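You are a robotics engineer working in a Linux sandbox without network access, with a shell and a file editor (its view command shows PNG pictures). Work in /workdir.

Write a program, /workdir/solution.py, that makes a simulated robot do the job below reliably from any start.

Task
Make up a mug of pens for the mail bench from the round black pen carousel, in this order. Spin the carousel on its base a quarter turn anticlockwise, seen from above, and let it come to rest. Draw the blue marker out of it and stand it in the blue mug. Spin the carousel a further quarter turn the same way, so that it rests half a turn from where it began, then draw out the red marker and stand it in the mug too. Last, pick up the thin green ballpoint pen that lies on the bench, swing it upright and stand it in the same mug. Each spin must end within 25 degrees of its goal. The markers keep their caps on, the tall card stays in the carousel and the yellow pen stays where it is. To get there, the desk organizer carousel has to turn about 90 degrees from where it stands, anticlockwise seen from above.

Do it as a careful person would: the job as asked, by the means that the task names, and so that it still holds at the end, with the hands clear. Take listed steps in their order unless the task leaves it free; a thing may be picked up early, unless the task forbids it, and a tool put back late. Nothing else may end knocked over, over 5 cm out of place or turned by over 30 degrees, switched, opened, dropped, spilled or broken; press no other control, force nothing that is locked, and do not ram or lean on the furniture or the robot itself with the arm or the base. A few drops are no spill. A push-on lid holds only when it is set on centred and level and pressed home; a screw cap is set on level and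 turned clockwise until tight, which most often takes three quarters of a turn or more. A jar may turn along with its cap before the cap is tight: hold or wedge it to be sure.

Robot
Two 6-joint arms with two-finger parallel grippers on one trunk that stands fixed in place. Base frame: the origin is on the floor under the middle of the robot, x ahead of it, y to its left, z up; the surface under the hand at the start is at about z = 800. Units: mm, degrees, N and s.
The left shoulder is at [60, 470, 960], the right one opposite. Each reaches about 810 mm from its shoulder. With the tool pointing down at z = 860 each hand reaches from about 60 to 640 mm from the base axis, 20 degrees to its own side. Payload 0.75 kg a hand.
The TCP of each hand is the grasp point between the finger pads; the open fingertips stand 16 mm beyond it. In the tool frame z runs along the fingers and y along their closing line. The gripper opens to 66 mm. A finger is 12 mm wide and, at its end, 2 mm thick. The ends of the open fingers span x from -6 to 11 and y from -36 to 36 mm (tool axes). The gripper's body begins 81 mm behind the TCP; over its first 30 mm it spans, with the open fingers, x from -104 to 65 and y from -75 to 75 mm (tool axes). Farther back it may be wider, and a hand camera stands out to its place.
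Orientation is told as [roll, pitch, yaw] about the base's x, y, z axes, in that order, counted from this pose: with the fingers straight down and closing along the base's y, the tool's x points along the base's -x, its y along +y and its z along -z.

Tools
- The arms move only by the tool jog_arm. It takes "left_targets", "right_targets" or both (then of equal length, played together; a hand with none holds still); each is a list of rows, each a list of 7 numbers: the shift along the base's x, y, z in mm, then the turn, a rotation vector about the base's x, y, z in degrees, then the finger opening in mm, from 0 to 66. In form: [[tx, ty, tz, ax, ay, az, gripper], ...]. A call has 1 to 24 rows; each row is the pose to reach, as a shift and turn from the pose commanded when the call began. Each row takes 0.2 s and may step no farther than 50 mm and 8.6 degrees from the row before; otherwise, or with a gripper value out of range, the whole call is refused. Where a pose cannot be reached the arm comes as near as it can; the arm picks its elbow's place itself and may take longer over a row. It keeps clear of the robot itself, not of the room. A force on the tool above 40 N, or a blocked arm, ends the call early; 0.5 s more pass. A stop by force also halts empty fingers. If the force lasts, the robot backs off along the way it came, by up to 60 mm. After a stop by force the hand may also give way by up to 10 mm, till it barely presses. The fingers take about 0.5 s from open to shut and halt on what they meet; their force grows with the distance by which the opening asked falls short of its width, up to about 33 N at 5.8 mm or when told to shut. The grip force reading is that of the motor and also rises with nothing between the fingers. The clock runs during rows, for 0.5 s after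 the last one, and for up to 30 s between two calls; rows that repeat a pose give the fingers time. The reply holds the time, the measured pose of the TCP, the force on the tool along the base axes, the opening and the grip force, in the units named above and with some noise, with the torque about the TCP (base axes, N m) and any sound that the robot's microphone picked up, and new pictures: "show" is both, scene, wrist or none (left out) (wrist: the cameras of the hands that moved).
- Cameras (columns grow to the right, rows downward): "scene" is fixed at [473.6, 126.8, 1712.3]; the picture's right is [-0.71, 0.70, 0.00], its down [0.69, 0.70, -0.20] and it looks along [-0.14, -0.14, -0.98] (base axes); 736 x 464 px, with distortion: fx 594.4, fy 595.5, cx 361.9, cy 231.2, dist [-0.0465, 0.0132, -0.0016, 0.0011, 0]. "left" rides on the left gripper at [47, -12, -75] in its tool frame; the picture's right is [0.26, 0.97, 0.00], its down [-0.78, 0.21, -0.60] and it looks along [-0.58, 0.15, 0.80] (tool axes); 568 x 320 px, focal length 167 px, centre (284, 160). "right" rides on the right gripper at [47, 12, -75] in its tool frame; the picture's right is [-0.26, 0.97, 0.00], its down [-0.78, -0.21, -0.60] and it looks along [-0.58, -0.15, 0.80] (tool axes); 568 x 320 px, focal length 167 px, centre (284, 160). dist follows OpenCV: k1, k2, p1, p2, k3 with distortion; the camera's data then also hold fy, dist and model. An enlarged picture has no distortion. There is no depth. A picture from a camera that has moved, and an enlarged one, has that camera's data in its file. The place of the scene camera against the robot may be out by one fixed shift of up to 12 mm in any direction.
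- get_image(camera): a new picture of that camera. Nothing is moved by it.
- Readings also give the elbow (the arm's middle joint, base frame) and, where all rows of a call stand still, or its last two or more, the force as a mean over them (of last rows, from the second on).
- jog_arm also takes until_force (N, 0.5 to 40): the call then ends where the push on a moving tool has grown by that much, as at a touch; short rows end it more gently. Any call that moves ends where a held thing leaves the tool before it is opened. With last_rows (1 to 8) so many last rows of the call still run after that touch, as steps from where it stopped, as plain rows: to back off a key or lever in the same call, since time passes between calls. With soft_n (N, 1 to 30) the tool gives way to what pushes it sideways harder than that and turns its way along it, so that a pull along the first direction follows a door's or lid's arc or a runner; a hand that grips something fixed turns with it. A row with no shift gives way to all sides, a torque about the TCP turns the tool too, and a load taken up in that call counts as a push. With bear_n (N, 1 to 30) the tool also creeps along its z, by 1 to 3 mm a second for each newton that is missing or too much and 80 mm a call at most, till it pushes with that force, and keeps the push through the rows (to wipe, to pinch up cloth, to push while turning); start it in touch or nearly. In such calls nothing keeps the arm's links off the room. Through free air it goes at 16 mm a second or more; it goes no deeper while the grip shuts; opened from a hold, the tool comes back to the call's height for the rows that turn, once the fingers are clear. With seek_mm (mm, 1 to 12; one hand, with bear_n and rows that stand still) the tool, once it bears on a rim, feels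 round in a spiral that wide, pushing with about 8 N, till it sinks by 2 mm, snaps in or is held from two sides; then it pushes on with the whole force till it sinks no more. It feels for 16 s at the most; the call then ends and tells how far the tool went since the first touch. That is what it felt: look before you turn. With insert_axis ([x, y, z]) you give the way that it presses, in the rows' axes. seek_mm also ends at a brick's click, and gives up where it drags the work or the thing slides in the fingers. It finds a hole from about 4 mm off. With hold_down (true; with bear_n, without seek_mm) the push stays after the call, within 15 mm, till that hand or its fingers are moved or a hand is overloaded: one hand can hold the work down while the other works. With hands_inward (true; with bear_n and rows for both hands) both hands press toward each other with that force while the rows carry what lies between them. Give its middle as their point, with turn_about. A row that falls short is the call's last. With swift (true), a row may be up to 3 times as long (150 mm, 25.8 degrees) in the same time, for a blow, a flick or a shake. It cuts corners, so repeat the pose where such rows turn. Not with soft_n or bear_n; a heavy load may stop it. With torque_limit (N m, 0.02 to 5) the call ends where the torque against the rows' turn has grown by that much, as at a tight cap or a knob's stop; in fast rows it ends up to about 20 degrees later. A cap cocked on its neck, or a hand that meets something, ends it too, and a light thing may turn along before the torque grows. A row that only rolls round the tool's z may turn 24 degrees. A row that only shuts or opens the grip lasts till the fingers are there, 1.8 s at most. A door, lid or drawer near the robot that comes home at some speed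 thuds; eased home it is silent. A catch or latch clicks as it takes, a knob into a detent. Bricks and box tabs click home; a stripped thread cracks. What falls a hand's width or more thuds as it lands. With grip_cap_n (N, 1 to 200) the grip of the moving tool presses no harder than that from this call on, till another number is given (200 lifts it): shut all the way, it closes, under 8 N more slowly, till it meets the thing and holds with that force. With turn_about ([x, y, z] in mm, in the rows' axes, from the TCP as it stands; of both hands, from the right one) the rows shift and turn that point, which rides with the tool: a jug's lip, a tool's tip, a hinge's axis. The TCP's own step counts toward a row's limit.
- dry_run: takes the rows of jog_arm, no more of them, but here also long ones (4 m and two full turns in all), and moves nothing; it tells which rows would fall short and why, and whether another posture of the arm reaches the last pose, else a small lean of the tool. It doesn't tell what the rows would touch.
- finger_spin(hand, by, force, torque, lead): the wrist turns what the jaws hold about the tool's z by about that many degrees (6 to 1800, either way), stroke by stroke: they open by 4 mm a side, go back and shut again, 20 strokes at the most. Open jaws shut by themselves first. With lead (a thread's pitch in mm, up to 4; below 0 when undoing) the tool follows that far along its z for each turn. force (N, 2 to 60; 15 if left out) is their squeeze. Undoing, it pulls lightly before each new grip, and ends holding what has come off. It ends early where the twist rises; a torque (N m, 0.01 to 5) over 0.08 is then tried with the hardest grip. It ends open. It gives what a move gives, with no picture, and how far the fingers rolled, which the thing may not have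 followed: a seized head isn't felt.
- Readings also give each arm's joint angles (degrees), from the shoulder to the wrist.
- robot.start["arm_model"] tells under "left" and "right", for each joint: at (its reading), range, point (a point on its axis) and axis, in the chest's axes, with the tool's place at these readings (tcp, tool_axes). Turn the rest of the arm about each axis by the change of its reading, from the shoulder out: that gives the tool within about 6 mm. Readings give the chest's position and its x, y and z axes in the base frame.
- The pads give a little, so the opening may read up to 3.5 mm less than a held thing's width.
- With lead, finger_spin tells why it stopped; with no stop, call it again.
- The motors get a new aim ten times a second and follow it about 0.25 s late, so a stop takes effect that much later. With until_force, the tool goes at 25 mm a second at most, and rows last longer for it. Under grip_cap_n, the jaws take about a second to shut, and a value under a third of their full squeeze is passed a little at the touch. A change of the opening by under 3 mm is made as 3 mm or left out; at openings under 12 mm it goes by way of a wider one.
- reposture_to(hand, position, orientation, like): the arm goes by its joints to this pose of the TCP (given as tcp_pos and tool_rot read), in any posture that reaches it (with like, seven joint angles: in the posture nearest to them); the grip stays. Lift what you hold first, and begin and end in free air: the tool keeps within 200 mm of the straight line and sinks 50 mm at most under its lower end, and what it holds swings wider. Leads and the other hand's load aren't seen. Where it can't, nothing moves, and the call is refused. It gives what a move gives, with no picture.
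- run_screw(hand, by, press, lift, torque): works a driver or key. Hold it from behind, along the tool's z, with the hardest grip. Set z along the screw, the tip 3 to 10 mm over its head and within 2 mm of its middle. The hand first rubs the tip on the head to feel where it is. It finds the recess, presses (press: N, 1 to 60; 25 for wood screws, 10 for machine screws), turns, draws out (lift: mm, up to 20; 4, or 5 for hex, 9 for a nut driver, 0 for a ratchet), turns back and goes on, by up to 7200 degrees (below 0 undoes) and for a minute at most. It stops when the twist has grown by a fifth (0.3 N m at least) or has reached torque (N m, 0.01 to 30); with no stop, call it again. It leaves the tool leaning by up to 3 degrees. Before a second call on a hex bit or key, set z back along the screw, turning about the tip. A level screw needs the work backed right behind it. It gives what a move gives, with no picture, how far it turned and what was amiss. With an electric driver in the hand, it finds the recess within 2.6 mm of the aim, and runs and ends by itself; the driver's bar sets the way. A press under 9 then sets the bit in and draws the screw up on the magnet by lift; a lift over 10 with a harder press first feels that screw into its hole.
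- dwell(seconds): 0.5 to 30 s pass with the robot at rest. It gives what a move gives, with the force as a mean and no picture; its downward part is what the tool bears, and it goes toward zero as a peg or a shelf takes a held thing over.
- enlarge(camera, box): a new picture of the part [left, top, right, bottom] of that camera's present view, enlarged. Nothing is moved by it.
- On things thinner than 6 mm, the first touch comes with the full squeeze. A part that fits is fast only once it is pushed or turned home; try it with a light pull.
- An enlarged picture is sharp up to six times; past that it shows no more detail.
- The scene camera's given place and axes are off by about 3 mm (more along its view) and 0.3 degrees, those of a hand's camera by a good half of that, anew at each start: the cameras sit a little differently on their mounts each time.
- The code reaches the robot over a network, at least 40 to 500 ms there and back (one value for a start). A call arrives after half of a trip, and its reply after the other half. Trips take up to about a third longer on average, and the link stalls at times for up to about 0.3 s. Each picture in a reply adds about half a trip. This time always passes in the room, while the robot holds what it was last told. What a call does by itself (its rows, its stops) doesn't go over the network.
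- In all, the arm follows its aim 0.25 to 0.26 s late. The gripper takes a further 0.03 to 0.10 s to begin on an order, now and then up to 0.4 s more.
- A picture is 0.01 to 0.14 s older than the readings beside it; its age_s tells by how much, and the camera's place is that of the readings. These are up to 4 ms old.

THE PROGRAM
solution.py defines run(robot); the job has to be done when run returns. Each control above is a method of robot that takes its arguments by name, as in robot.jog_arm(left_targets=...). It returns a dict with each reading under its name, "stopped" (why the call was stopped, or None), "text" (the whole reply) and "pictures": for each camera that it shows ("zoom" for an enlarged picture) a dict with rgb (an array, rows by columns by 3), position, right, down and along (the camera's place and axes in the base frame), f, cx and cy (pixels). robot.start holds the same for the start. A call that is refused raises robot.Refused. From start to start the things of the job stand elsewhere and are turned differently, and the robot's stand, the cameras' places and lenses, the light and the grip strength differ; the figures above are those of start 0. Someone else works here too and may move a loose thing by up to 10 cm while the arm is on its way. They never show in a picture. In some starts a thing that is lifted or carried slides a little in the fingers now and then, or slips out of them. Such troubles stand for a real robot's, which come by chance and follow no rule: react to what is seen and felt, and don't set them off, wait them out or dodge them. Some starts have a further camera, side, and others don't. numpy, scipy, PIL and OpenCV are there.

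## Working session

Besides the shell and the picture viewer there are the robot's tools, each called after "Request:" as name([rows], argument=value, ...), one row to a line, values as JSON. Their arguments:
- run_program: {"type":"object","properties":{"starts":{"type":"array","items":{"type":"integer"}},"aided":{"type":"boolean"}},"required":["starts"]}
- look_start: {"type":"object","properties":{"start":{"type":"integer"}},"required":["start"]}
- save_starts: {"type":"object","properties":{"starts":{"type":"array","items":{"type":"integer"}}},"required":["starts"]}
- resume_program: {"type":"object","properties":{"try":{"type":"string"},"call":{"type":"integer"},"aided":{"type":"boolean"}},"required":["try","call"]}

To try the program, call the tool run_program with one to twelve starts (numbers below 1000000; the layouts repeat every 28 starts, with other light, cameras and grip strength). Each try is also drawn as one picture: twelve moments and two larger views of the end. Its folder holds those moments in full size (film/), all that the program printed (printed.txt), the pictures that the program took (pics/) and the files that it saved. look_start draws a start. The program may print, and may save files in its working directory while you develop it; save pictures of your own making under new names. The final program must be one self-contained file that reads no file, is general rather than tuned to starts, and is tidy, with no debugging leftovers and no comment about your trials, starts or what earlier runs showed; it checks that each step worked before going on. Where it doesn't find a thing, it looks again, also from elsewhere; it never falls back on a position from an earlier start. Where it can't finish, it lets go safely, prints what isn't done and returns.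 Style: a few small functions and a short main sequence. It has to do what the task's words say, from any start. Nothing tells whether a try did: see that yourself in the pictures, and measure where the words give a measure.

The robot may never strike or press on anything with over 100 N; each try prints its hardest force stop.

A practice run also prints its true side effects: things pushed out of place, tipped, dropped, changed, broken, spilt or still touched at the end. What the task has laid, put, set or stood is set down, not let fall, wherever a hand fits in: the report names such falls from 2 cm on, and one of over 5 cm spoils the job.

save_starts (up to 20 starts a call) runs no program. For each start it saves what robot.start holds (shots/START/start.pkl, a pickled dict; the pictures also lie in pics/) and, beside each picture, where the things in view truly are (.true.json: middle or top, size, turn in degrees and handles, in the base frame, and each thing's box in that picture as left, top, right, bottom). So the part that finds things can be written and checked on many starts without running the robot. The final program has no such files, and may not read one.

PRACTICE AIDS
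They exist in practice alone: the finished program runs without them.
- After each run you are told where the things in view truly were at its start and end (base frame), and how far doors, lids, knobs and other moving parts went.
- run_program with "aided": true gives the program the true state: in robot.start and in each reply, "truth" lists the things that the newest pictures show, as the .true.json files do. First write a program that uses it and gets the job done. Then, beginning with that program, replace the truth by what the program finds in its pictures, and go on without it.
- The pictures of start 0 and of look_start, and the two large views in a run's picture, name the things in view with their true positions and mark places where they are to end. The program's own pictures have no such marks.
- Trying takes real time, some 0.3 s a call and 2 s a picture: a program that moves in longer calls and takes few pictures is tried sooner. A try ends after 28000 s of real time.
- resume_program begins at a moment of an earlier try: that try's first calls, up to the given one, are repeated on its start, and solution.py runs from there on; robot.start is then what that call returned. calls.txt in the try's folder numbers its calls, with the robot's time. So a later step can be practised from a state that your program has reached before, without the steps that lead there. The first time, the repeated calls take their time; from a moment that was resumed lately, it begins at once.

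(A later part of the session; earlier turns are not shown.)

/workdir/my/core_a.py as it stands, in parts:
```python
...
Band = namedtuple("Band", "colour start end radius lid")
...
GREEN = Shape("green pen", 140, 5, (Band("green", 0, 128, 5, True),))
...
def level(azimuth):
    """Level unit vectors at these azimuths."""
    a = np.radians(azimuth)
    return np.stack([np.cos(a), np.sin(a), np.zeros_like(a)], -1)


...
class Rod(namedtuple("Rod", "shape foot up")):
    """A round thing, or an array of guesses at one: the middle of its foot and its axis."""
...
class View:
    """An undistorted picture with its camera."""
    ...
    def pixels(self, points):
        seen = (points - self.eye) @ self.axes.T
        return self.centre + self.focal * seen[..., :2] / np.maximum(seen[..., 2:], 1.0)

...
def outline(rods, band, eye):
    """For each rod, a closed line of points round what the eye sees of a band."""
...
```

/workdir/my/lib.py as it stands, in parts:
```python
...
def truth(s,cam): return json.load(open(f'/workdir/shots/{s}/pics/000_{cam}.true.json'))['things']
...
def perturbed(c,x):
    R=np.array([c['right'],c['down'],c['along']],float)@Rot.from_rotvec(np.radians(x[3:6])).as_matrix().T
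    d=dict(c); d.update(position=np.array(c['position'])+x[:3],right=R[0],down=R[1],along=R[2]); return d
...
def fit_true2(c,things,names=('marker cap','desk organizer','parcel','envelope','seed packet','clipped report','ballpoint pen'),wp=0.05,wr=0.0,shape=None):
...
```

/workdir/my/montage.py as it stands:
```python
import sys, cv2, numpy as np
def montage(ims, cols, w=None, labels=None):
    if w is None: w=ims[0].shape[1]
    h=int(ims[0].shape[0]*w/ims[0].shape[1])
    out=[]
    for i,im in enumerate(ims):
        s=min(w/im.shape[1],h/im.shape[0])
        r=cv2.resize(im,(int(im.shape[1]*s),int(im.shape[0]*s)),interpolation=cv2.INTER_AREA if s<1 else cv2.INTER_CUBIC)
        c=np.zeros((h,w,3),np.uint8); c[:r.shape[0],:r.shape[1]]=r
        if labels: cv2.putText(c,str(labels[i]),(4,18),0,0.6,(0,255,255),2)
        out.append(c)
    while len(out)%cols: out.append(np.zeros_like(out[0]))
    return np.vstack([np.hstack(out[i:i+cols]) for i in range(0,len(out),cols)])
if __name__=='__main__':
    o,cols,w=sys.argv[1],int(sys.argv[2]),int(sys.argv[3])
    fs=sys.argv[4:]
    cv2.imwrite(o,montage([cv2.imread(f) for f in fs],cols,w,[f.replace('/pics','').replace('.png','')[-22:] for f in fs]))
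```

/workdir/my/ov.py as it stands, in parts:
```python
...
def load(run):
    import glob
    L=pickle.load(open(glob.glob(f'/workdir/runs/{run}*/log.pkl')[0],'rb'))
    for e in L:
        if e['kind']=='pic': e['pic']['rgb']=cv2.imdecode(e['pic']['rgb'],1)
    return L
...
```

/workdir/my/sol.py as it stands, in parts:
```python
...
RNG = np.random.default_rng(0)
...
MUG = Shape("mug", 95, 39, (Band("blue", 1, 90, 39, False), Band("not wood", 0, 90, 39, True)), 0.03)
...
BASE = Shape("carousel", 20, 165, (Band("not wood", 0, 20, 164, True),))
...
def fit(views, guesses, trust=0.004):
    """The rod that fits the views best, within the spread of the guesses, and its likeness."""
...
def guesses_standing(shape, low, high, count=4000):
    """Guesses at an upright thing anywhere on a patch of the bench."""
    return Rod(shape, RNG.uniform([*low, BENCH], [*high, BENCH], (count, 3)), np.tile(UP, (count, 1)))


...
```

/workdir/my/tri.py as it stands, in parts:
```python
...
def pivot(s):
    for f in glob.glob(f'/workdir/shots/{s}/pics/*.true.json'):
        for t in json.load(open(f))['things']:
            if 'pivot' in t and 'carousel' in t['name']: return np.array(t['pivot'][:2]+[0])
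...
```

View /tmp/ov.png

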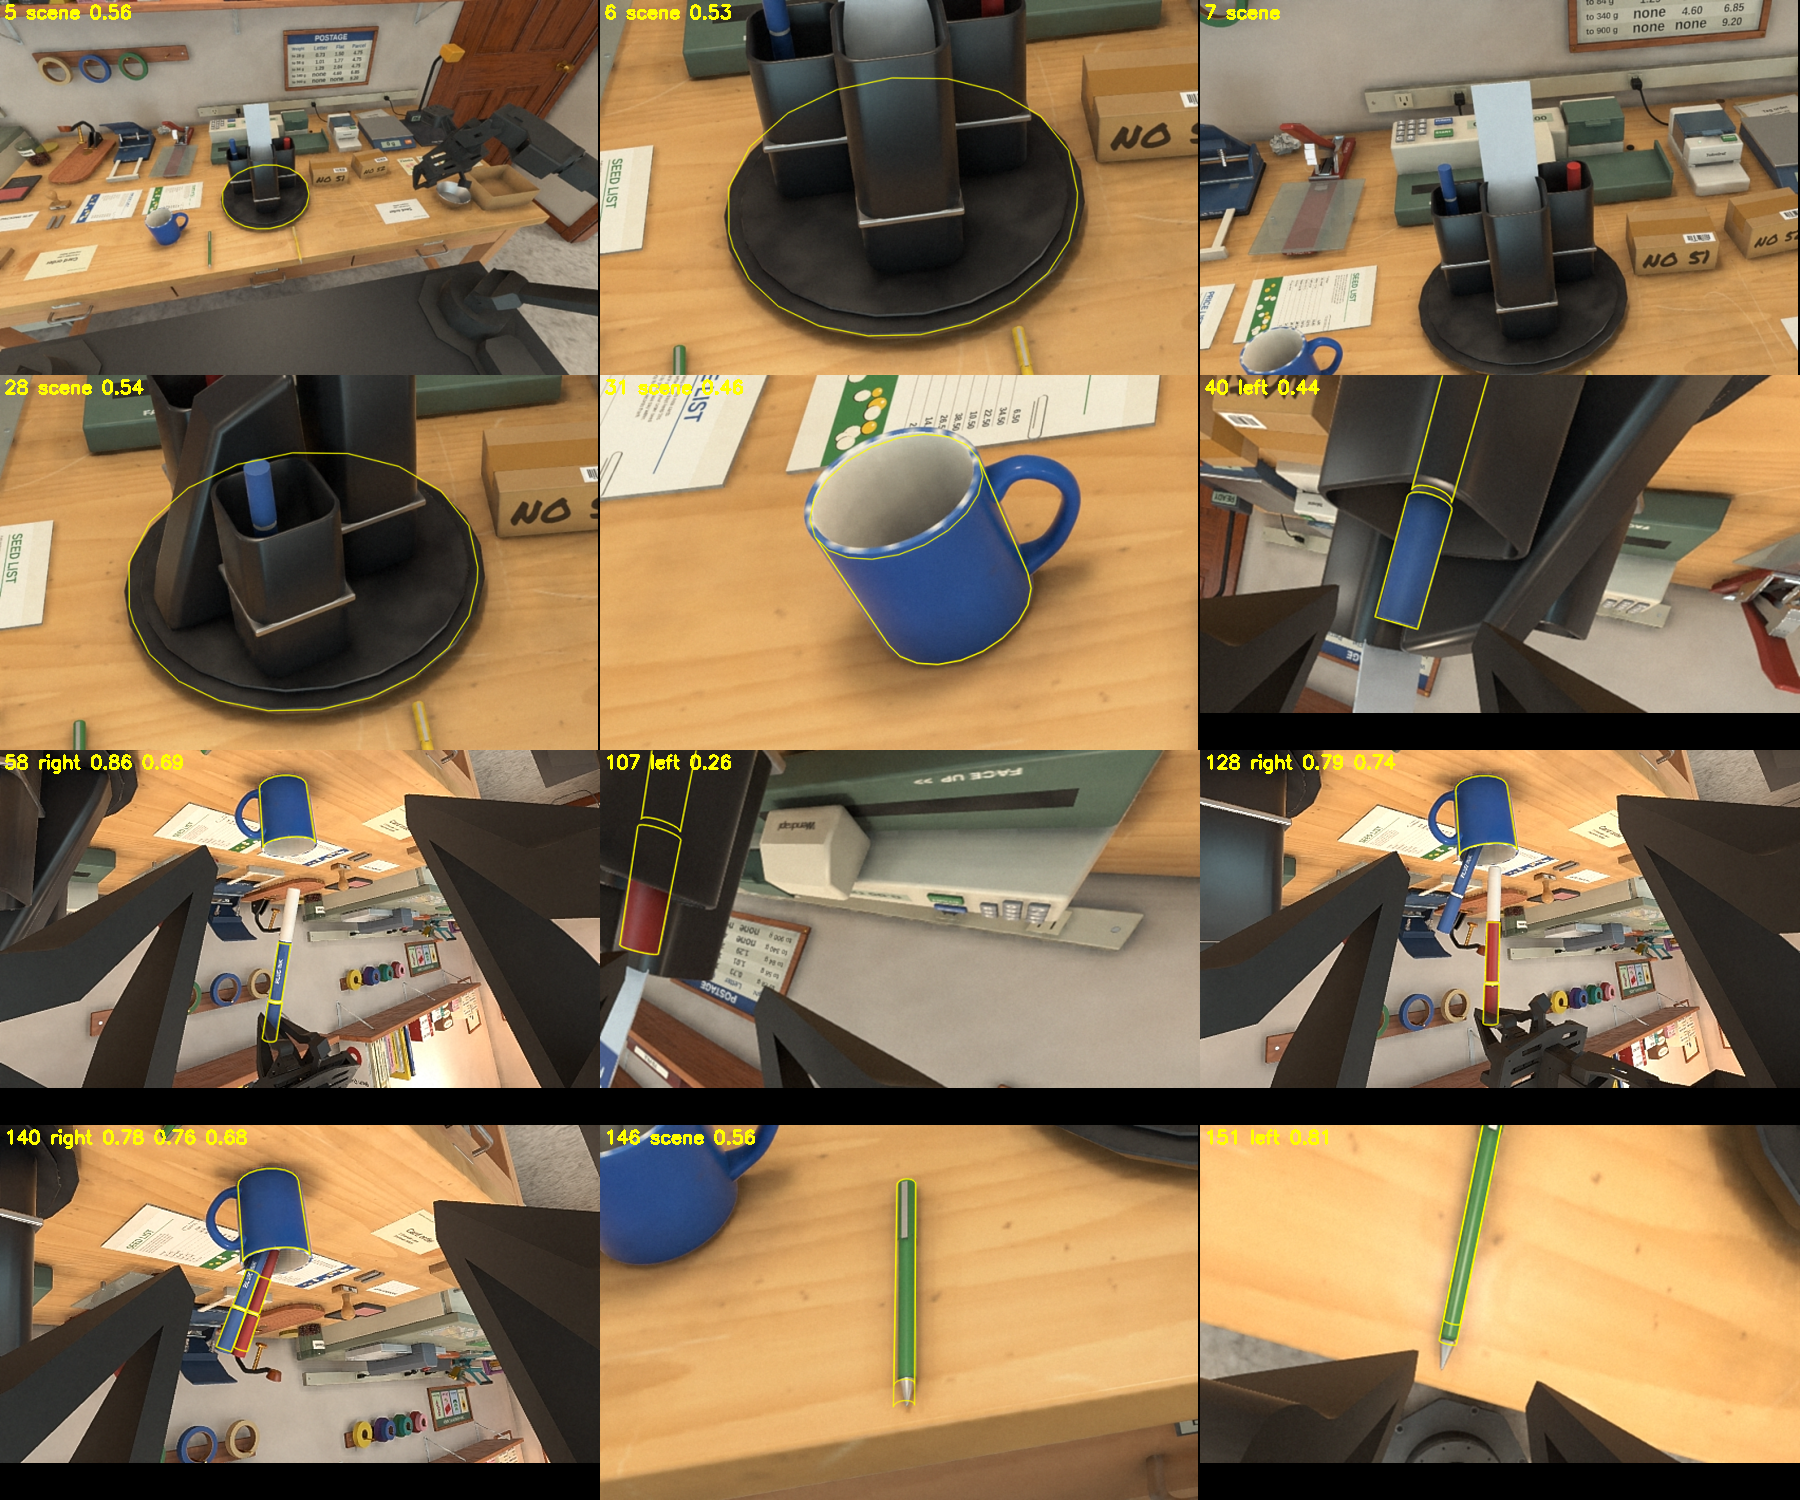

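```bash
cd /workdir && cat my/tri.py && python3 - <<'E'
import sys; sys.path.insert(0,'my')
from ov import *
import lib
np.set_printoptions(precision=1,suppress=True)
L=load('008_start2'); d=lib.load(2)
x,res,n=lib.fit_true2(d['pictures']['scene'],lib.truth(2,'scene'),wr=0.5); print(x,res,n)
ims=[]
for e in L:
    if e['kind']=='pic' and e['call'] in(6,31,146):
        p=lib.perturbed(e['pic'],x); v=View(p); im=cv2.resize(p['rgb'][...,::-1],None,fx=1.3,fy=1.3,interpolation=cv2.INTER_CUBIC)
        a=np.arange(0,361,5.)
        def circ(c,r,z,col): cv2.polylines(im,[np.round((v.pixels(np.r_[c,z]+r*level(a))*1.3-.5)*16).astype(np.int32)],False,col,1,cv2.LINE_AA,4)
        circ([580,-30],165,800,(0,0,255)); circ([580,-30],165,820,(0,255,255)); circ([580,-30],150,826,(0,255,0))
        circ([458,300],39,800,(0,0,255)); circ([458,300],39,895,(0,255,255))
        r=Rod(GREEN,np.array([379,166,805.])+70*level(-177.),-level(-177.)); 
        for b in (Band('g',0,140,5,True),):
            px=v.pixels(outline(Rod(GREEN,r.foot[None],r.up[None]),b,v.eye))[0]*1.3-.5; cv2.polylines(im,[np.round(px*16).astype(np.int32)],True,(0,0,255),1,cv2.LINE_AA,4)
        ims.append(im)
cv2.imwrite('/tmp/ov.png',montage(ims,2))
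E
```

```text
import sys; sys.path.insert(0,'my')
from lib import *
from montage import montage
def truecam(s,cam):
    c=load(s)['pictures'][cam]
    x,r,n=fit_true2(c,truth(s,cam),wp=0.04,wr=1.5)
    return perturbed(c,x)
def pivot(s):
    for f in glob.glob(f'/workdir/shots/{s}/pics/*.true.json'):
        for t in json.load(open(f))['things']:
            if 'pivot' in t and 'carousel' in t['name']: return np.array(t['pivot'][:2]+[0])
def sq(cx,cy,h,z,r=12,hy=None):
    hy=hy or h
    P=[]
    for k,(sx,sy) in enumerate([(1,1),(-1,1),(-1,-1),(1,-1)]):
        for a in np.linspace(0,np.pi/2,5)+k*np.pi/2:
            P.append([cx+sx*(h-r)+r*np.cos(a),cy+sy*(hy-r)+r*np.sin(a),z])
    return np.array(P)
def circ(r,z): 
    a=np.linspace(0,2*np.pi,48); return np.c_[r*np.cos(a),r*np.sin(a),np.full(48,z)]
def draw(s,cam,loops,S=640):
    c=truecam(s,cam); P0=pivot(s)
    uv=project(c,P0+np.r_[circ(165,800),circ(140,1030)]); lo=uv.min(0); hi=uv.max(0); m=(lo+hi)/2; h=(hi-lo).max()/2
    k=S/(2*h); M=np.array([[k,0,-k*(m[0]-h)],[0,k,-k*(m[1]-h)]])
    im=cv2.warpAffine(c['rgb'][...,::-1],M,(S,S),flags=cv2.INTER_CUBIC)
    im=(255*(im/255.)**0.55).astype(np.uint8)
    for L in loops:
        p=(project(c,P0+np.array(L))-0.5)@M[:,:2].T+M[:,2]
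        cv2.polylines(im,[np.round(p*8).astype(np.int32)],True,(0,255,0),1,cv2.LINE_AA,3)
    return im
if __name__=='__main__':
    fin=[[10,0,826],[10,0,1030],[25,0,1030],[95,0,985],[135,0,826]]
    loops=[circ(165,820),circ(150,826),sq(-57,0,42,1030),sq(45,75,42,976),sq(45,-75,42,976),np.array(fin)+[0,25,0],np.array(fin)+[0,-25,0]]
    cv2.imwrite('my/a.png',montage([draw(s,c,loops) for s,c in[(23,'scene'),(7,'side'),(13,'scene'),(3,'scene'),(2,'scene'),(17,'scene')]],3))
[-10.4  -0.1  -9.5   0.1  -0.2   0.1] 0.5123339085986115 6
```

View /tmp/ov.png

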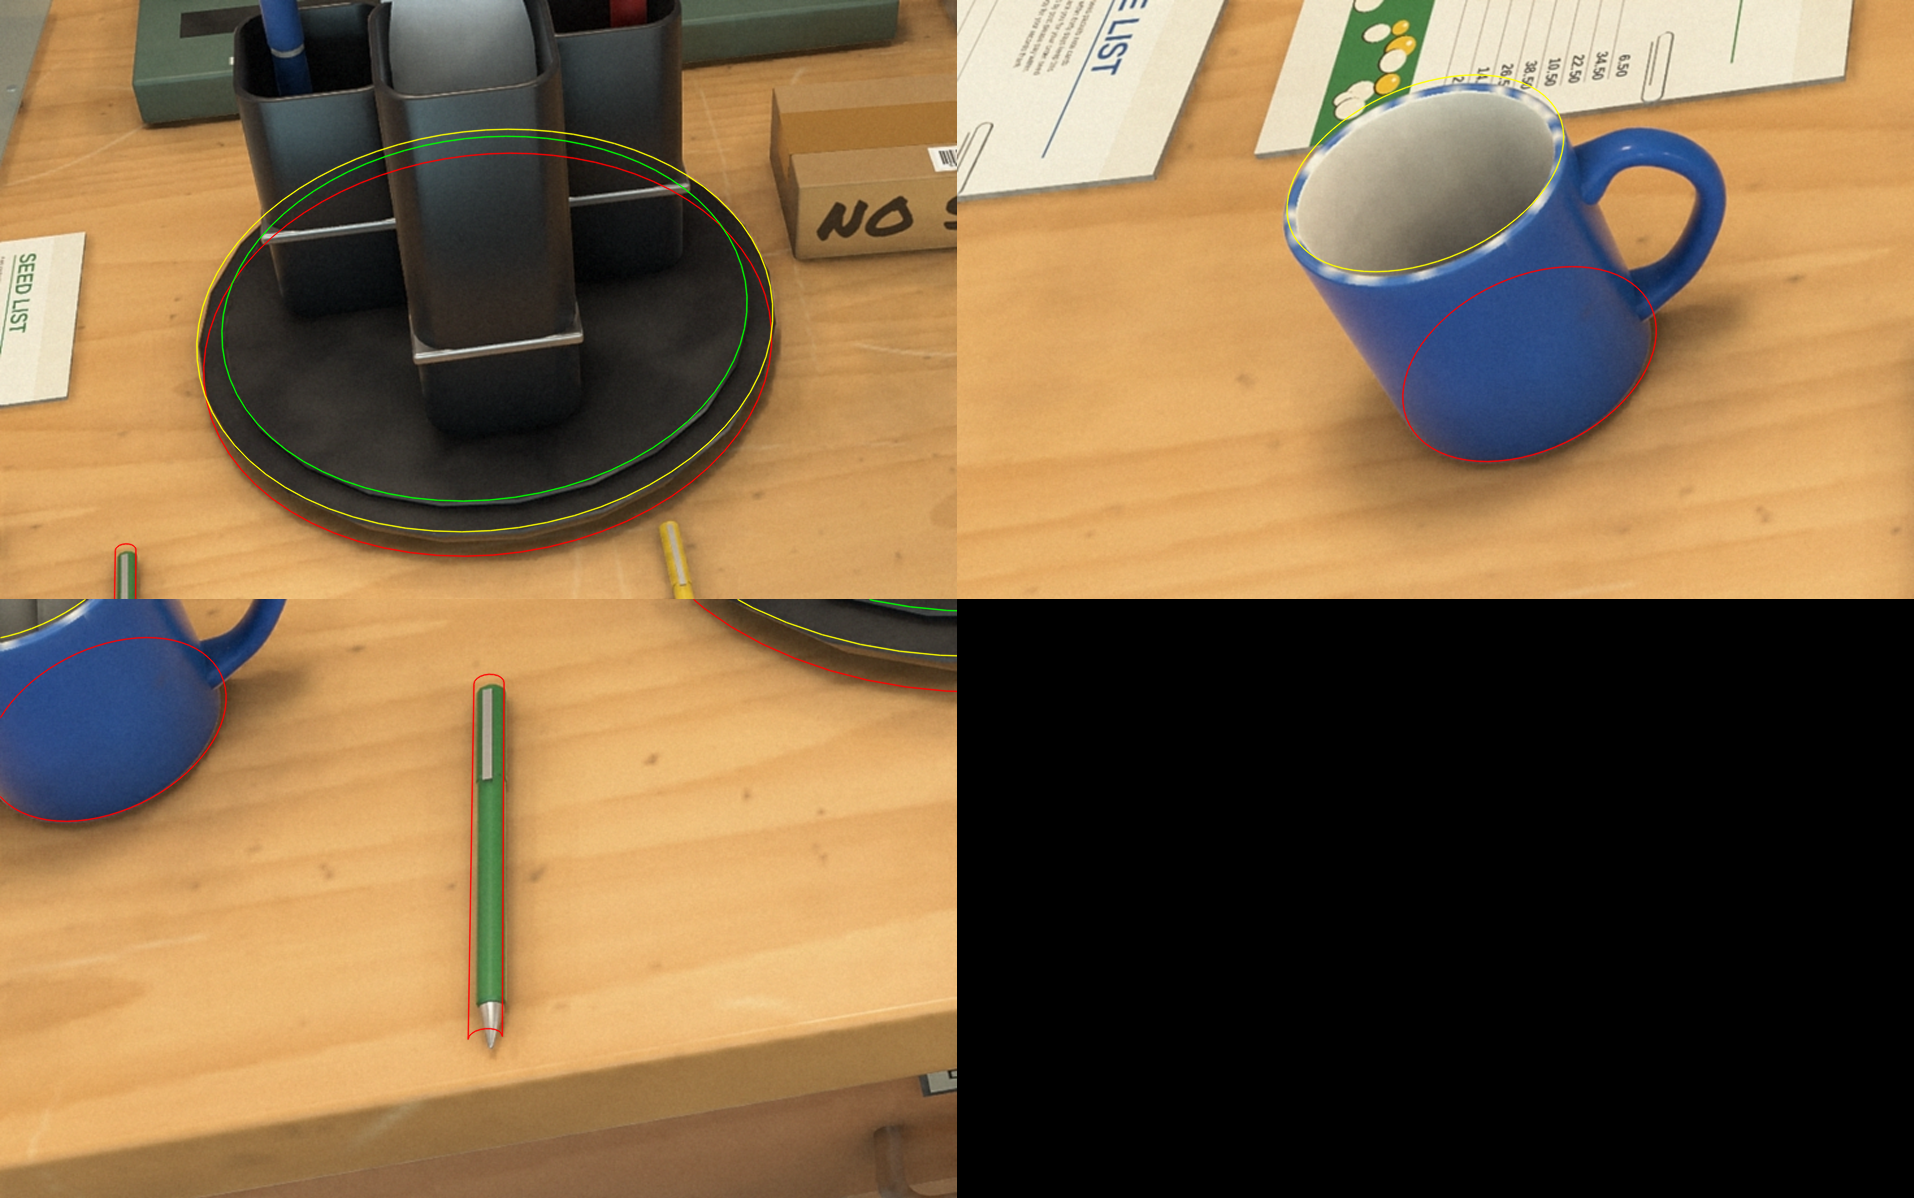

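```bash
cd /workdir && export OMP_NUM_THREADS=1 OPENBLAS_NUM_THREADS=1 && cat > my/test_b.py <<'E'
import sys,time; sys.path.insert(0,'my')
import lib; from tri import pivot
from sol import *
np.set_printoptions(precision=0,suppress=True,linewidth=200)
def undist(c):
    K=np.array([[c['f'],0,c['cx']-.5],[0,c['fy'],c['cy']-.5],[0,0,1]]); K2=K.copy(); K2[1,1]=c['f']
    d=dict(c); d['rgb']=cv2.undistort(c['rgb'],K,np.array(c['dist']),None,K2); return d
if __name__=='__main__':
 for s in range(int(sys.argv[1]),int(sys.argv[2])):
  d=lib.load(s); P0=pivot(s)
  th=[t for c in d['pictures'] for t in lib.truth(s,c)]
  mug=[t for t in th if t['name']=='mug' and 'handles' in t][0]; mc=np.array(mug['centre'])-17.5*level(mug['yaw'])
  for cam in('scene','side'):
    if cam not in d['pictures']: continue
    p=undist(d['pictures'][cam]); v=View(p)
    r,g,b=np.log(cv2.GaussianBlur(p['rgb'].astype(np.float32),(0,0),0.7)+6).transpose(2,0,1)
    px=v.pixels(np.c_[RNG.uniform(290,380,300),RNG.uniform(-350,450,300),np.full(300,800)]).astype(int); px=px[(px>=0).all(1)&(px<v.size).all(1)]
    br=(b-r)[px[:,1],px[:,0]]; gr=(g-r)[px[:,1],px[:,0]]; ok=br<-0.45
    v.maps['dark']=np.clip((np.percentile(g,85)-0.7-g)/0.4,0,1).astype(np.float32)
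    out=[]
    for bands in [(Band("not wood",0,20,164,True),),(Band("not wood",0,3,164,True),),(Band("dark",0,20,165,True),),(Band("not wood",0,3,164,True),Band("dark",0,20,165,True))]:
        bb,sb=fit([v],guesses_standing(BASE._replace(bands=bands),(380,-250),(720,200),1500)); out.append(f"{(bb.foot-P0)[:2]} {sb:.2f}")
    m,sm=fit([v],guesses_standing(MUG,(200,-50),(700,550)))
    print(s,cam,v.eye,f"wood {np.median(br[ok]):.2f} {np.median(gr[ok]):.2f}",' | '.join(out),'| mug',(m.foot-mc)[:2],f'{sm:.2f}')
E
(python3 my/test_b.py 0 20 > /tmp/a.txt & python3 my/test_b.py 20 40 > /tmp/b.txt; wait); cat /tmp/a.txt /tmp/b.txt
```

```text
0 scene [ 474.  127. 1712.] wood -0.79 -0.31 [-0. -1.] 0.84 | [-0. -1.] 0.84 | [-1. -2.] 0.43 | [-0. -1.] 0.64 | mug [-1.  3.] 0.35
1 scene [ 776.  256. 1594.] wood -0.67 -0.26 [-0. -5.] 0.68 | [ 1. -3.] 0.71 | [ 0. -5.] 0.50 | [ 1. -4.] 0.59 | mug [-2.  0.] 0.40
1 side [ 364.  196. 2085.] wood -0.74 -0.29 [1. 3.] 0.69 | [1. 4.] 0.72 | [ -24. -119.] 0.29 | [0. 5.] 0.47 | mug [2. 7.] 0.34
2 scene [-116.  -17. 1504.] wood -0.73 -0.26 [25. -5.] 0.48 | [11. -6.] 0.52 | [22. -5.] 0.43 | [15. -7.] 0.41 | mug [8. 1.] 0.57
3 scene [ 864.   28. 1512.] wood -0.74 -0.30 [-4. -5.] 0.44 | [-4. -5.] 0.44 | [-7. -4.] 0.46 | [-6. -4.] 0.44 | mug [-9. -2.] 0.59
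3 side [ 434. 1140. 2042.] wood -0.70 -0.28 [  1. -21.] 0.61 | [ 1. -8.] 0.66 | [  5. -13.] 0.60 | [ 3. -9.] 0.61 | mug [-0. -4.] 0.64
4 scene [ 801.  299. 1542.] wood -0.79 -0.31 [ 1. -3.] 0.58 | [ 2. -1.] 0.63 | [ 3. -2.] 0.46 | [ 2. -1.] 0.54 | mug [-2.  3.] 0.46
4 side [ 377.  433. 2042.] wood -0.73 -0.28 [ 0. -5.] 0.67 | [-3. -1.] 0.70 | [-2. -1.] 0.44 | [-2. -1.] 0.56 | mug [-3. -4.] 0.37
5 scene [ 862.   17. 1566.] wood -0.71 -0.28 [2. 3.] 0.62 | [2. 3.] 0.64 | [2. 1.] 0.70 | [2. 2.] 0.65 | mug [-0.  8.] 0.53
5 side [ 544.  402. 2038.] wood -0.71 -0.27 [ 2. -4.] 0.72 | [ 1. -2.] 0.76 | [1. 0.] 0.34 | [ 1. -2.] 0.55 | mug [ 4. -4.] 0.38
6 scene [ 827.  303. 1517.] wood -0.60 -0.23 [-0. -8.] 0.44 | [ 4. -3.] 0.45 | [ 1. -5.] 0.43 | [ 2. -5.] 0.43 | mug [-6. -2.] 0.45
6 side [ 400. 1651. 2281.] wood -0.67 -0.25 [  4. -26.] 0.51 | [ 3. -7.] 0.56 | [  6. -17.] 0.60 | [  3. -12.] 0.54 | mug [ 1. -4.] 0.64
7 scene [ 456.  438. 2052.] wood -0.67 -0.28 [-5. -6.] 0.69 | [-5. -4.] 0.73 | [-4. -4.] 0.35 | [-5. -4.] 0.54 | mug [-0. -6.] 0.37
7 side [ 468.  706. 1488.] wood -0.52 -0.12 [  0. -19.] 0.59 | [-2. -7.] 0.64 | [-1. -8.] 0.52 | [-2. -7.] 0.57 | mug [ 0. -5.] 0.44
8 scene [ 788.   23. 1580.] wood -0.78 -0.27 [-0.  1.] 0.61 | [-0.  1.] 0.61 | [ 1. -1.] 0.65 | [ 1. -0.] 0.62 | mug [-2.  4.] 0.50
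8 side [ 553.  424. 2012.] wood -0.75 -0.28 [ 2. -4.] 0.67 | [ 1. -1.] 0.70 | [ 1. -4.] 0.36 | [ 2. -1.] 0.52 | mug [-0.  2.] 0.40
9 scene [ 209.  238. 2078.] wood -0.75 -0.31 [ -7. -10.] 0.61 | [ -7. -10.] 0.64 | [ -5. -11.] 0.44 | [ -6. -11.] 0.53 | mug [-4. -7.] 0.34
9 side [ 708.  494. 1468.] wood -0.66 -0.25 [ -4. -12.] 0.57 | [-1. -3.] 0.67 | [ 0. -6.] 0.59 | [-1. -4.] 0.61 | mug [-3. -3.] 0.53
10 scene [ 868.   24. 1545.] wood -0.75 -0.32 [0. 6.] 0.53 | [0. 6.] 0.53 | [-8.  2.] 0.58 | [1. 6.] 0.55 | mug [-5.  8.] 0.48
10 side [ 517.  233. 2046.] wood -0.72 -0.31 [0. 6.] 0.75 | [0. 6.] 0.76 | [0. 7.] 0.37 | [0. 7.] 0.56 | mug [-2. 11.] 0.28
11 scene [ 890.  375. 2012.] wood -0.71 -0.26 [-6. -0.] 0.68 | [-4.  3.] 0.68 | [-5.  0.] 0.50 | [-4.  2.] 0.57 | mug [-4.  4.] 0.40
11 side [ 343.   20. 1901.] wood -0.70 -0.27 [ 3. -2.] 0.78 | [ 2. -2.] 0.78 | [-108.   87.] 0.29 | [ 3. -3.] 0.50 | mug [195. 253.] 0.26
12 scene [ 786.  291. 1738.] wood -0.81 -0.35 [-0. -5.] 0.65 | [ 2. -3.] 0.69 | [ 2. -3.] 0.50 | [ 2. -3.] 0.59 | mug [-3.  1.] 0.42
12 side [ 415. -379. 1950.] wood -0.57 -0.17 [-2.  3.] 0.78 | [-2.  1.] 0.80 | [-34.  -3.] 0.30 | [-3.  1.] 0.53 | mug [-2.  8.] 0.51
13 scene [ 485.  173. 1718.] wood -0.66 -0.27 [ 1. -2.] 0.76 | [ 1. -2.] 0.76 | [-0.  0.] 0.40 | [ 1. -1.] 0.57 | mug [2. 0.] 0.32
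14 scene [ 781.  146. 1588.] wood -0.65 -0.27 [-3.  1.] 0.64 | [-2.  1.] 0.64 | [0. 2.] 0.45 | [-2.  1.] 0.53 | mug [-8.  3.] 0.48
14 side [ 271.  219. 2082.] wood -0.63 -0.25 [ 1. -6.] 0.55 | [ 1. -6.] 0.54 | [-0. -5.] 0.30 | [ 0. -6.] 0.41 | mug [ 4. -9.] 0.33
15 scene [ 481.  222. 2047.] wood -0.67 -0.27 [-5. -2.] 0.70 | [-6. -2.] 0.72 | [-5. -3.] 0.30 | [-6. -2.] 0.50 | mug [-9. -3.] 0.32
15 side [ 488.  591. 1436.] wood -0.89 -0.40 [ -1. -23.] 0.32 | [ -1. -10.] 0.35 | [-1. -7.] 0.43 | [-2. -9.] 0.38 | mug [-3. -6.] 0.45
16 scene [ 544.  444. 2036.] wood -0.69 -0.25 [ 3. -2.] 0.72 | [3. 1.] 0.76 | [4. 1.] 0.32 | [3. 1.] 0.54 | mug [2. 1.] 0.37
16 side [ 894.  902. 1613.] wood -0.73 -0.29 [-10. -22.] 0.57 | [-5. -7.] 0.65 | [-5. -7.] 0.60 | [-5. -7.] 0.62 | mug [-7. -7.] 0.62
17 scene [ 739. -264. 1521.] wood -0.67 -0.27 [1. 3.] 0.54 | [2. 2.] 0.54 | [3. 4.] 0.36 | [3. 3.] 0.43 | mug [-1.  7.] 0.61
17 side [ 438.  356. 2051.] wood -0.64 -0.25 [-0.  0.] 0.75 | [-1.  2.] 0.75 | [0. 2.] 0.36 | [0. 2.] 0.55 | mug [-7.  1.] 0.33
18 scene [ 859.  235. 1720.] wood -0.76 -0.29 [ 3. -4.] 0.63 | [ 5. -2.] 0.68 | [ 5. -3.] 0.47 | [ 5. -3.] 0.57 | mug [6. 0.] 0.44
18 side [ 419. -381. 1947.] wood -0.77 -0.30 [2. 1.] 0.73 | [ 2. -0.] 0.77 | [ 2. -3.] 0.30 | [ 2. -2.] 0.53 | mug [2. 1.] 0.59
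19 scene [ 875. -345. 1884.] wood -0.79 -0.33 [-6.  2.] 0.63 | [-3. -1.] 0.68 | [-3. -0.] 0.56 | [-3. -1.] 0.62 | mug [-8.  4.] 0.60
19 side [ 584.  197. 1716.] wood -0.72 -0.28 [ 1. -2.] 0.77 | [ 1. -1.] 0.77 | [ 1. -1.] 0.32 | [ 1. -1.] 0.54 | mug [-1.  4.] 0.39
20 scene [ 898.  280. 1610.] wood -0.70 -0.29 [-3. -4.] 0.62 | [ 1. -0.] 0.67 | [-0. -2.] 0.57 | [ 1. -1.] 0.61 | mug [-3.  0.] 0.46
20 side [ 410. 1068. 2104.] wood -0.70 -0.27 [  2. -21.] 0.62 | [-0. -9.] 0.64 | [  5. -19.] 0.58 | [  3. -12.] 0.57 | mug [ -0. -10.] 0.59
21 scene [ 857.  315. 2020.] wood -0.68 -0.25 [ 2. -5.] 0.66 | [ 3. -1.] 0.72 | [ 2. -3.] 0.49 | [ 3. -2.] 0.59 | mug [ 0. -1.] 0.43
21 side [ 363. -369. 1915.] wood -0.71 -0.27 [-1.  5.] 0.78 | [-2.  3.] 0.82 | [-32.   0.] 0.31 | [-2.  3.] 0.56 | mug [-2.  8.] 0.58
22 scene [ 765.  157. 1589.] wood -0.73 -0.27 [-6.  1.] 0.53 | [-5.  2.] 0.53 | [-6. -0.] 0.47 | [-5.  1.] 0.50 | mug [-8.  1.] 0.47
22 side [ 497.  844. 1753.] wood -0.67 -0.22 [ -2. -12.] 0.61 | [-1.  0.] 0.63 | [ 0. -5.] 0.57 | [ 0. -1.] 0.59 | mug [-4. -0.] 0.58
23 scene [ 752.  500. 1455.] wood -0.65 -0.26 [ -5. -16.] 0.55 | [-1. -6.] 0.65 | [-1. -8.] 0.61 | [-1. -7.] 0.62 | mug [-6. -5.] 0.52
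23 side [ 326. 1618. 2256.] wood -0.73 -0.30 [ -3. -28.] 0.47 | [ -8. -10.] 0.46 | [ -4. -20.] 0.48 | [ -7. -13.] 0.44 | mug [-6. -3.] 0.62
24 scene [ 422.  400. 2014.] wood -0.77 -0.30 [ 2. -8.] 0.62 | [-3. -3.] 0.64 | [-2. -1.] 0.33 | [-1. -3.] 0.47 | mug [-3. -2.] 0.42
24 side [ 718.  557. 1394.] wood -0.69 -0.27 [ -4. -22.] 0.54 | [-1. -9.] 0.66 | [-1. -9.] 0.61 | [-1. -9.] 0.63 | mug [ -6. -10.] 0.54
25 scene [ 844.   19. 1564.] wood -0.76 -0.30 [-0.  3.] 0.76 | [-0.  3.] 0.75 | [1. 3.] 0.77 | [0. 3.] 0.76 | mug [-8.  6.] 0.52
25 side [ 891.  868. 1618.] wood -0.69 -0.27 [ -8. -26.] 0.57 | [ -3. -11.] 0.67 | [ -2. -14.] 0.61 | [ -3. -13.] 0.63 | mug [ -6. -10.] 0.67
26 scene [ 272.  271. 2078.] wood -0.70 -0.31 [-1. -2.] 0.67 | [-2. -0.] 0.71 | [-2. -1.] 0.30 | [-2. -0.] 0.50 | mug [-1.  3.] 0.37
26 side [ 981. 1615. 2194.] wood -0.72 -0.29 [-15. -26.] 0.60 | [-10.  -8.] 0.65 | [-12. -11.] 0.56 | [-11. -10.] 0.60 | mug [-10.  -3.] 0.66
27 scene [ 786.  315. 1575.] wood -0.71 -0.27 [-5. -3.] 0.63 | [-3. -0.] 0.72 | [-3. -2.] 0.52 | [-3. -1.] 0.60 | mug [-6.  2.] 0.42
27 side [ 363. 1120. 2153.] wood -0.63 -0.24 [ -4. -22.] 0.66 | [ -6. -10.] 0.71 | [ -2. -17.] 0.65 | [ -4. -13.] 0.64 | mug [ -4. -13.] 0.57
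28 scene [ 440.  354. 2033.] wood -0.63 -0.25 [ 4. -3.] 0.72 | [ 4. -1.] 0.75 | [5. 1.] 0.34 | [ 4. -0.] 0.54 | mug [-1. -2.] 0.36
28 side [ 352. -387. 1986.] wood -0.63 -0.21 [-1. -5.] 0.73 | [-2. -6.] 0.77 | [-32. -10.] 0.28 | [-2. -7.] 0.50 | mug [-1. -0.] 0.56
29 scene [ 391.  148. 1738.] wood -0.76 -0.30 [ 3. -3.] 0.73 | [ 1. -3.] 0.75 | [ 4. -3.] 0.32 | [ 2. -3.] 0.53 | mug [-79. -69.] 0.55
29 side [ 780.  514. 1444.] wood -0.79 -0.30 [ -4. -22.] 0.54 | [ -3. -11.] 0.68 | [ -2. -11.] 0.64 | [ -2. -11.] 0.65 | mug [-6. -6.] 0.52
30 scene [ 318.  210. 2086.] wood -0.64 -0.24 [  0. -11.] 0.71 | [ -0. -11.] 0.73 | [ -0. -10.] 0.28 | [ -0. -10.] 0.50 | mug [ 1. -7.] 0.38
30 side [ 846.  860. 1655.] wood -0.68 -0.26 [ -5. -21.] 0.59 | [-2. -6.] 0.67 | [-0. -9.] 0.61 | [-1. -7.] 0.63 | mug [-3. -4.] 0.60
31 scene [ 420.  200. 2074.] wood -0.71 -0.27 [-4.  3.] 0.84 | [-4.  3.] 0.85 | [-4.  3.] 0.32 | [-4.  3.] 0.58 | mug [-5.  7.] 0.39
31 side [ 811.  817. 1646.] wood -0.73 -0.29 [ -6. -24.] 0.59 | [-3. -9.] 0.69 | [ -2. -10.] 0.64 | [ -2. -10.] 0.66 | mug [-6. -6.] 0.62
32 scene [ 730.  277. 1599.] wood -0.69 -0.28 [ 3. -5.] 0.58 | [ 4. -3.] 0.58 | [ 4. -5.] 0.43 | [ 4. -4.] 0.49 | mug [-1. -1.] 0.42
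32 side [ 348. 1120. 2108.] wood -0.66 -0.26 [  3. -14.] 0.63 | [ 1. -3.] 0.67 | [  6. -11.] 0.62 | [ 4. -4.] 0.59 | mug [ 2. -3.] 0.60
33 scene [-125.   14. 1492.] wood -0.74 -0.31 [15. -5.] 0.44 | [ 3. -4.] 0.42 | [10. -9.] 0.34 | [ 5. -6.] 0.34 | mug [ 2. -0.] 0.61
34 scene [ 734.  281. 1592.] wood -0.70 -0.27 [-2. -2.] 0.57 | [-1.  0.] 0.59 | [-2. -2.] 0.36 | [-1. -0.] 0.47 | mug [-5.  4.] 0.38
34 side [ 253.  273. 2073.] wood -0.75 -0.31 [-2. -1.] 0.67 | [-3.  1.] 0.70 | [-4.  2.] 0.35 | [-4.  2.] 0.52 | mug [ -5. -12.] 0.24
35 scene [-124.  -14. 1492.] wood -0.64 -0.26 [8. 4.] 0.54 | [-4.  3.] 0.55 | [14.  4.] 0.48 | [-3.  3.] 0.44 | mug [-5.  7.] 0.52
36 scene [ 341.  147. 1735.] wood -0.63 -0.22 [ 1. -1.] 0.68 | [ 1. -1.] 0.70 | [2. 0.] 0.34 | [1. 0.] 0.50 | mug [1. 1.] 0.35
37 scene [ 512.  215. 2069.] wood -0.68 -0.26 [-0. -7.] 0.75 | [-0. -7.] 0.75 | [-1. -9.] 0.29 | [-1. -7.] 0.51 | mug [-1. -2.] 0.35
37 side [ 479.  888. 1718.] wood -0.71 -0.28 [ -3. -24.] 0.60 | [ -4. -10.] 0.64 | [ -0. -12.] 0.57 | [ -2. -11.] 0.59 | mug [-3. -8.] 0.62
38 scene [ 542.  171. 1694.] wood -0.79 -0.31 [ 3. -2.] 0.78 | [ 3. -2.] 0.78 | [ 3. -1.] 0.35 | [ 3. -2.] 0.56 | mug [-0. -0.] 0.43
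39 scene [ 837.  250. 1549.] wood -0.69 -0.27 [-6.  3.] 0.55 | [-5.  5.] 0.60 | [-3.  4.] 0.40 | [-5.  6.] 0.49 | mug [-7.  4.] 0.38
39 side [ 510.  439. 2014.] wood -0.79 -0.31 [ 0. -7.] 0.64 | [-2. -3.] 0.68 | [-1. -1.] 0.36 | [-2. -3.] 0.52 | mug [-2. -2.] 0.44
```

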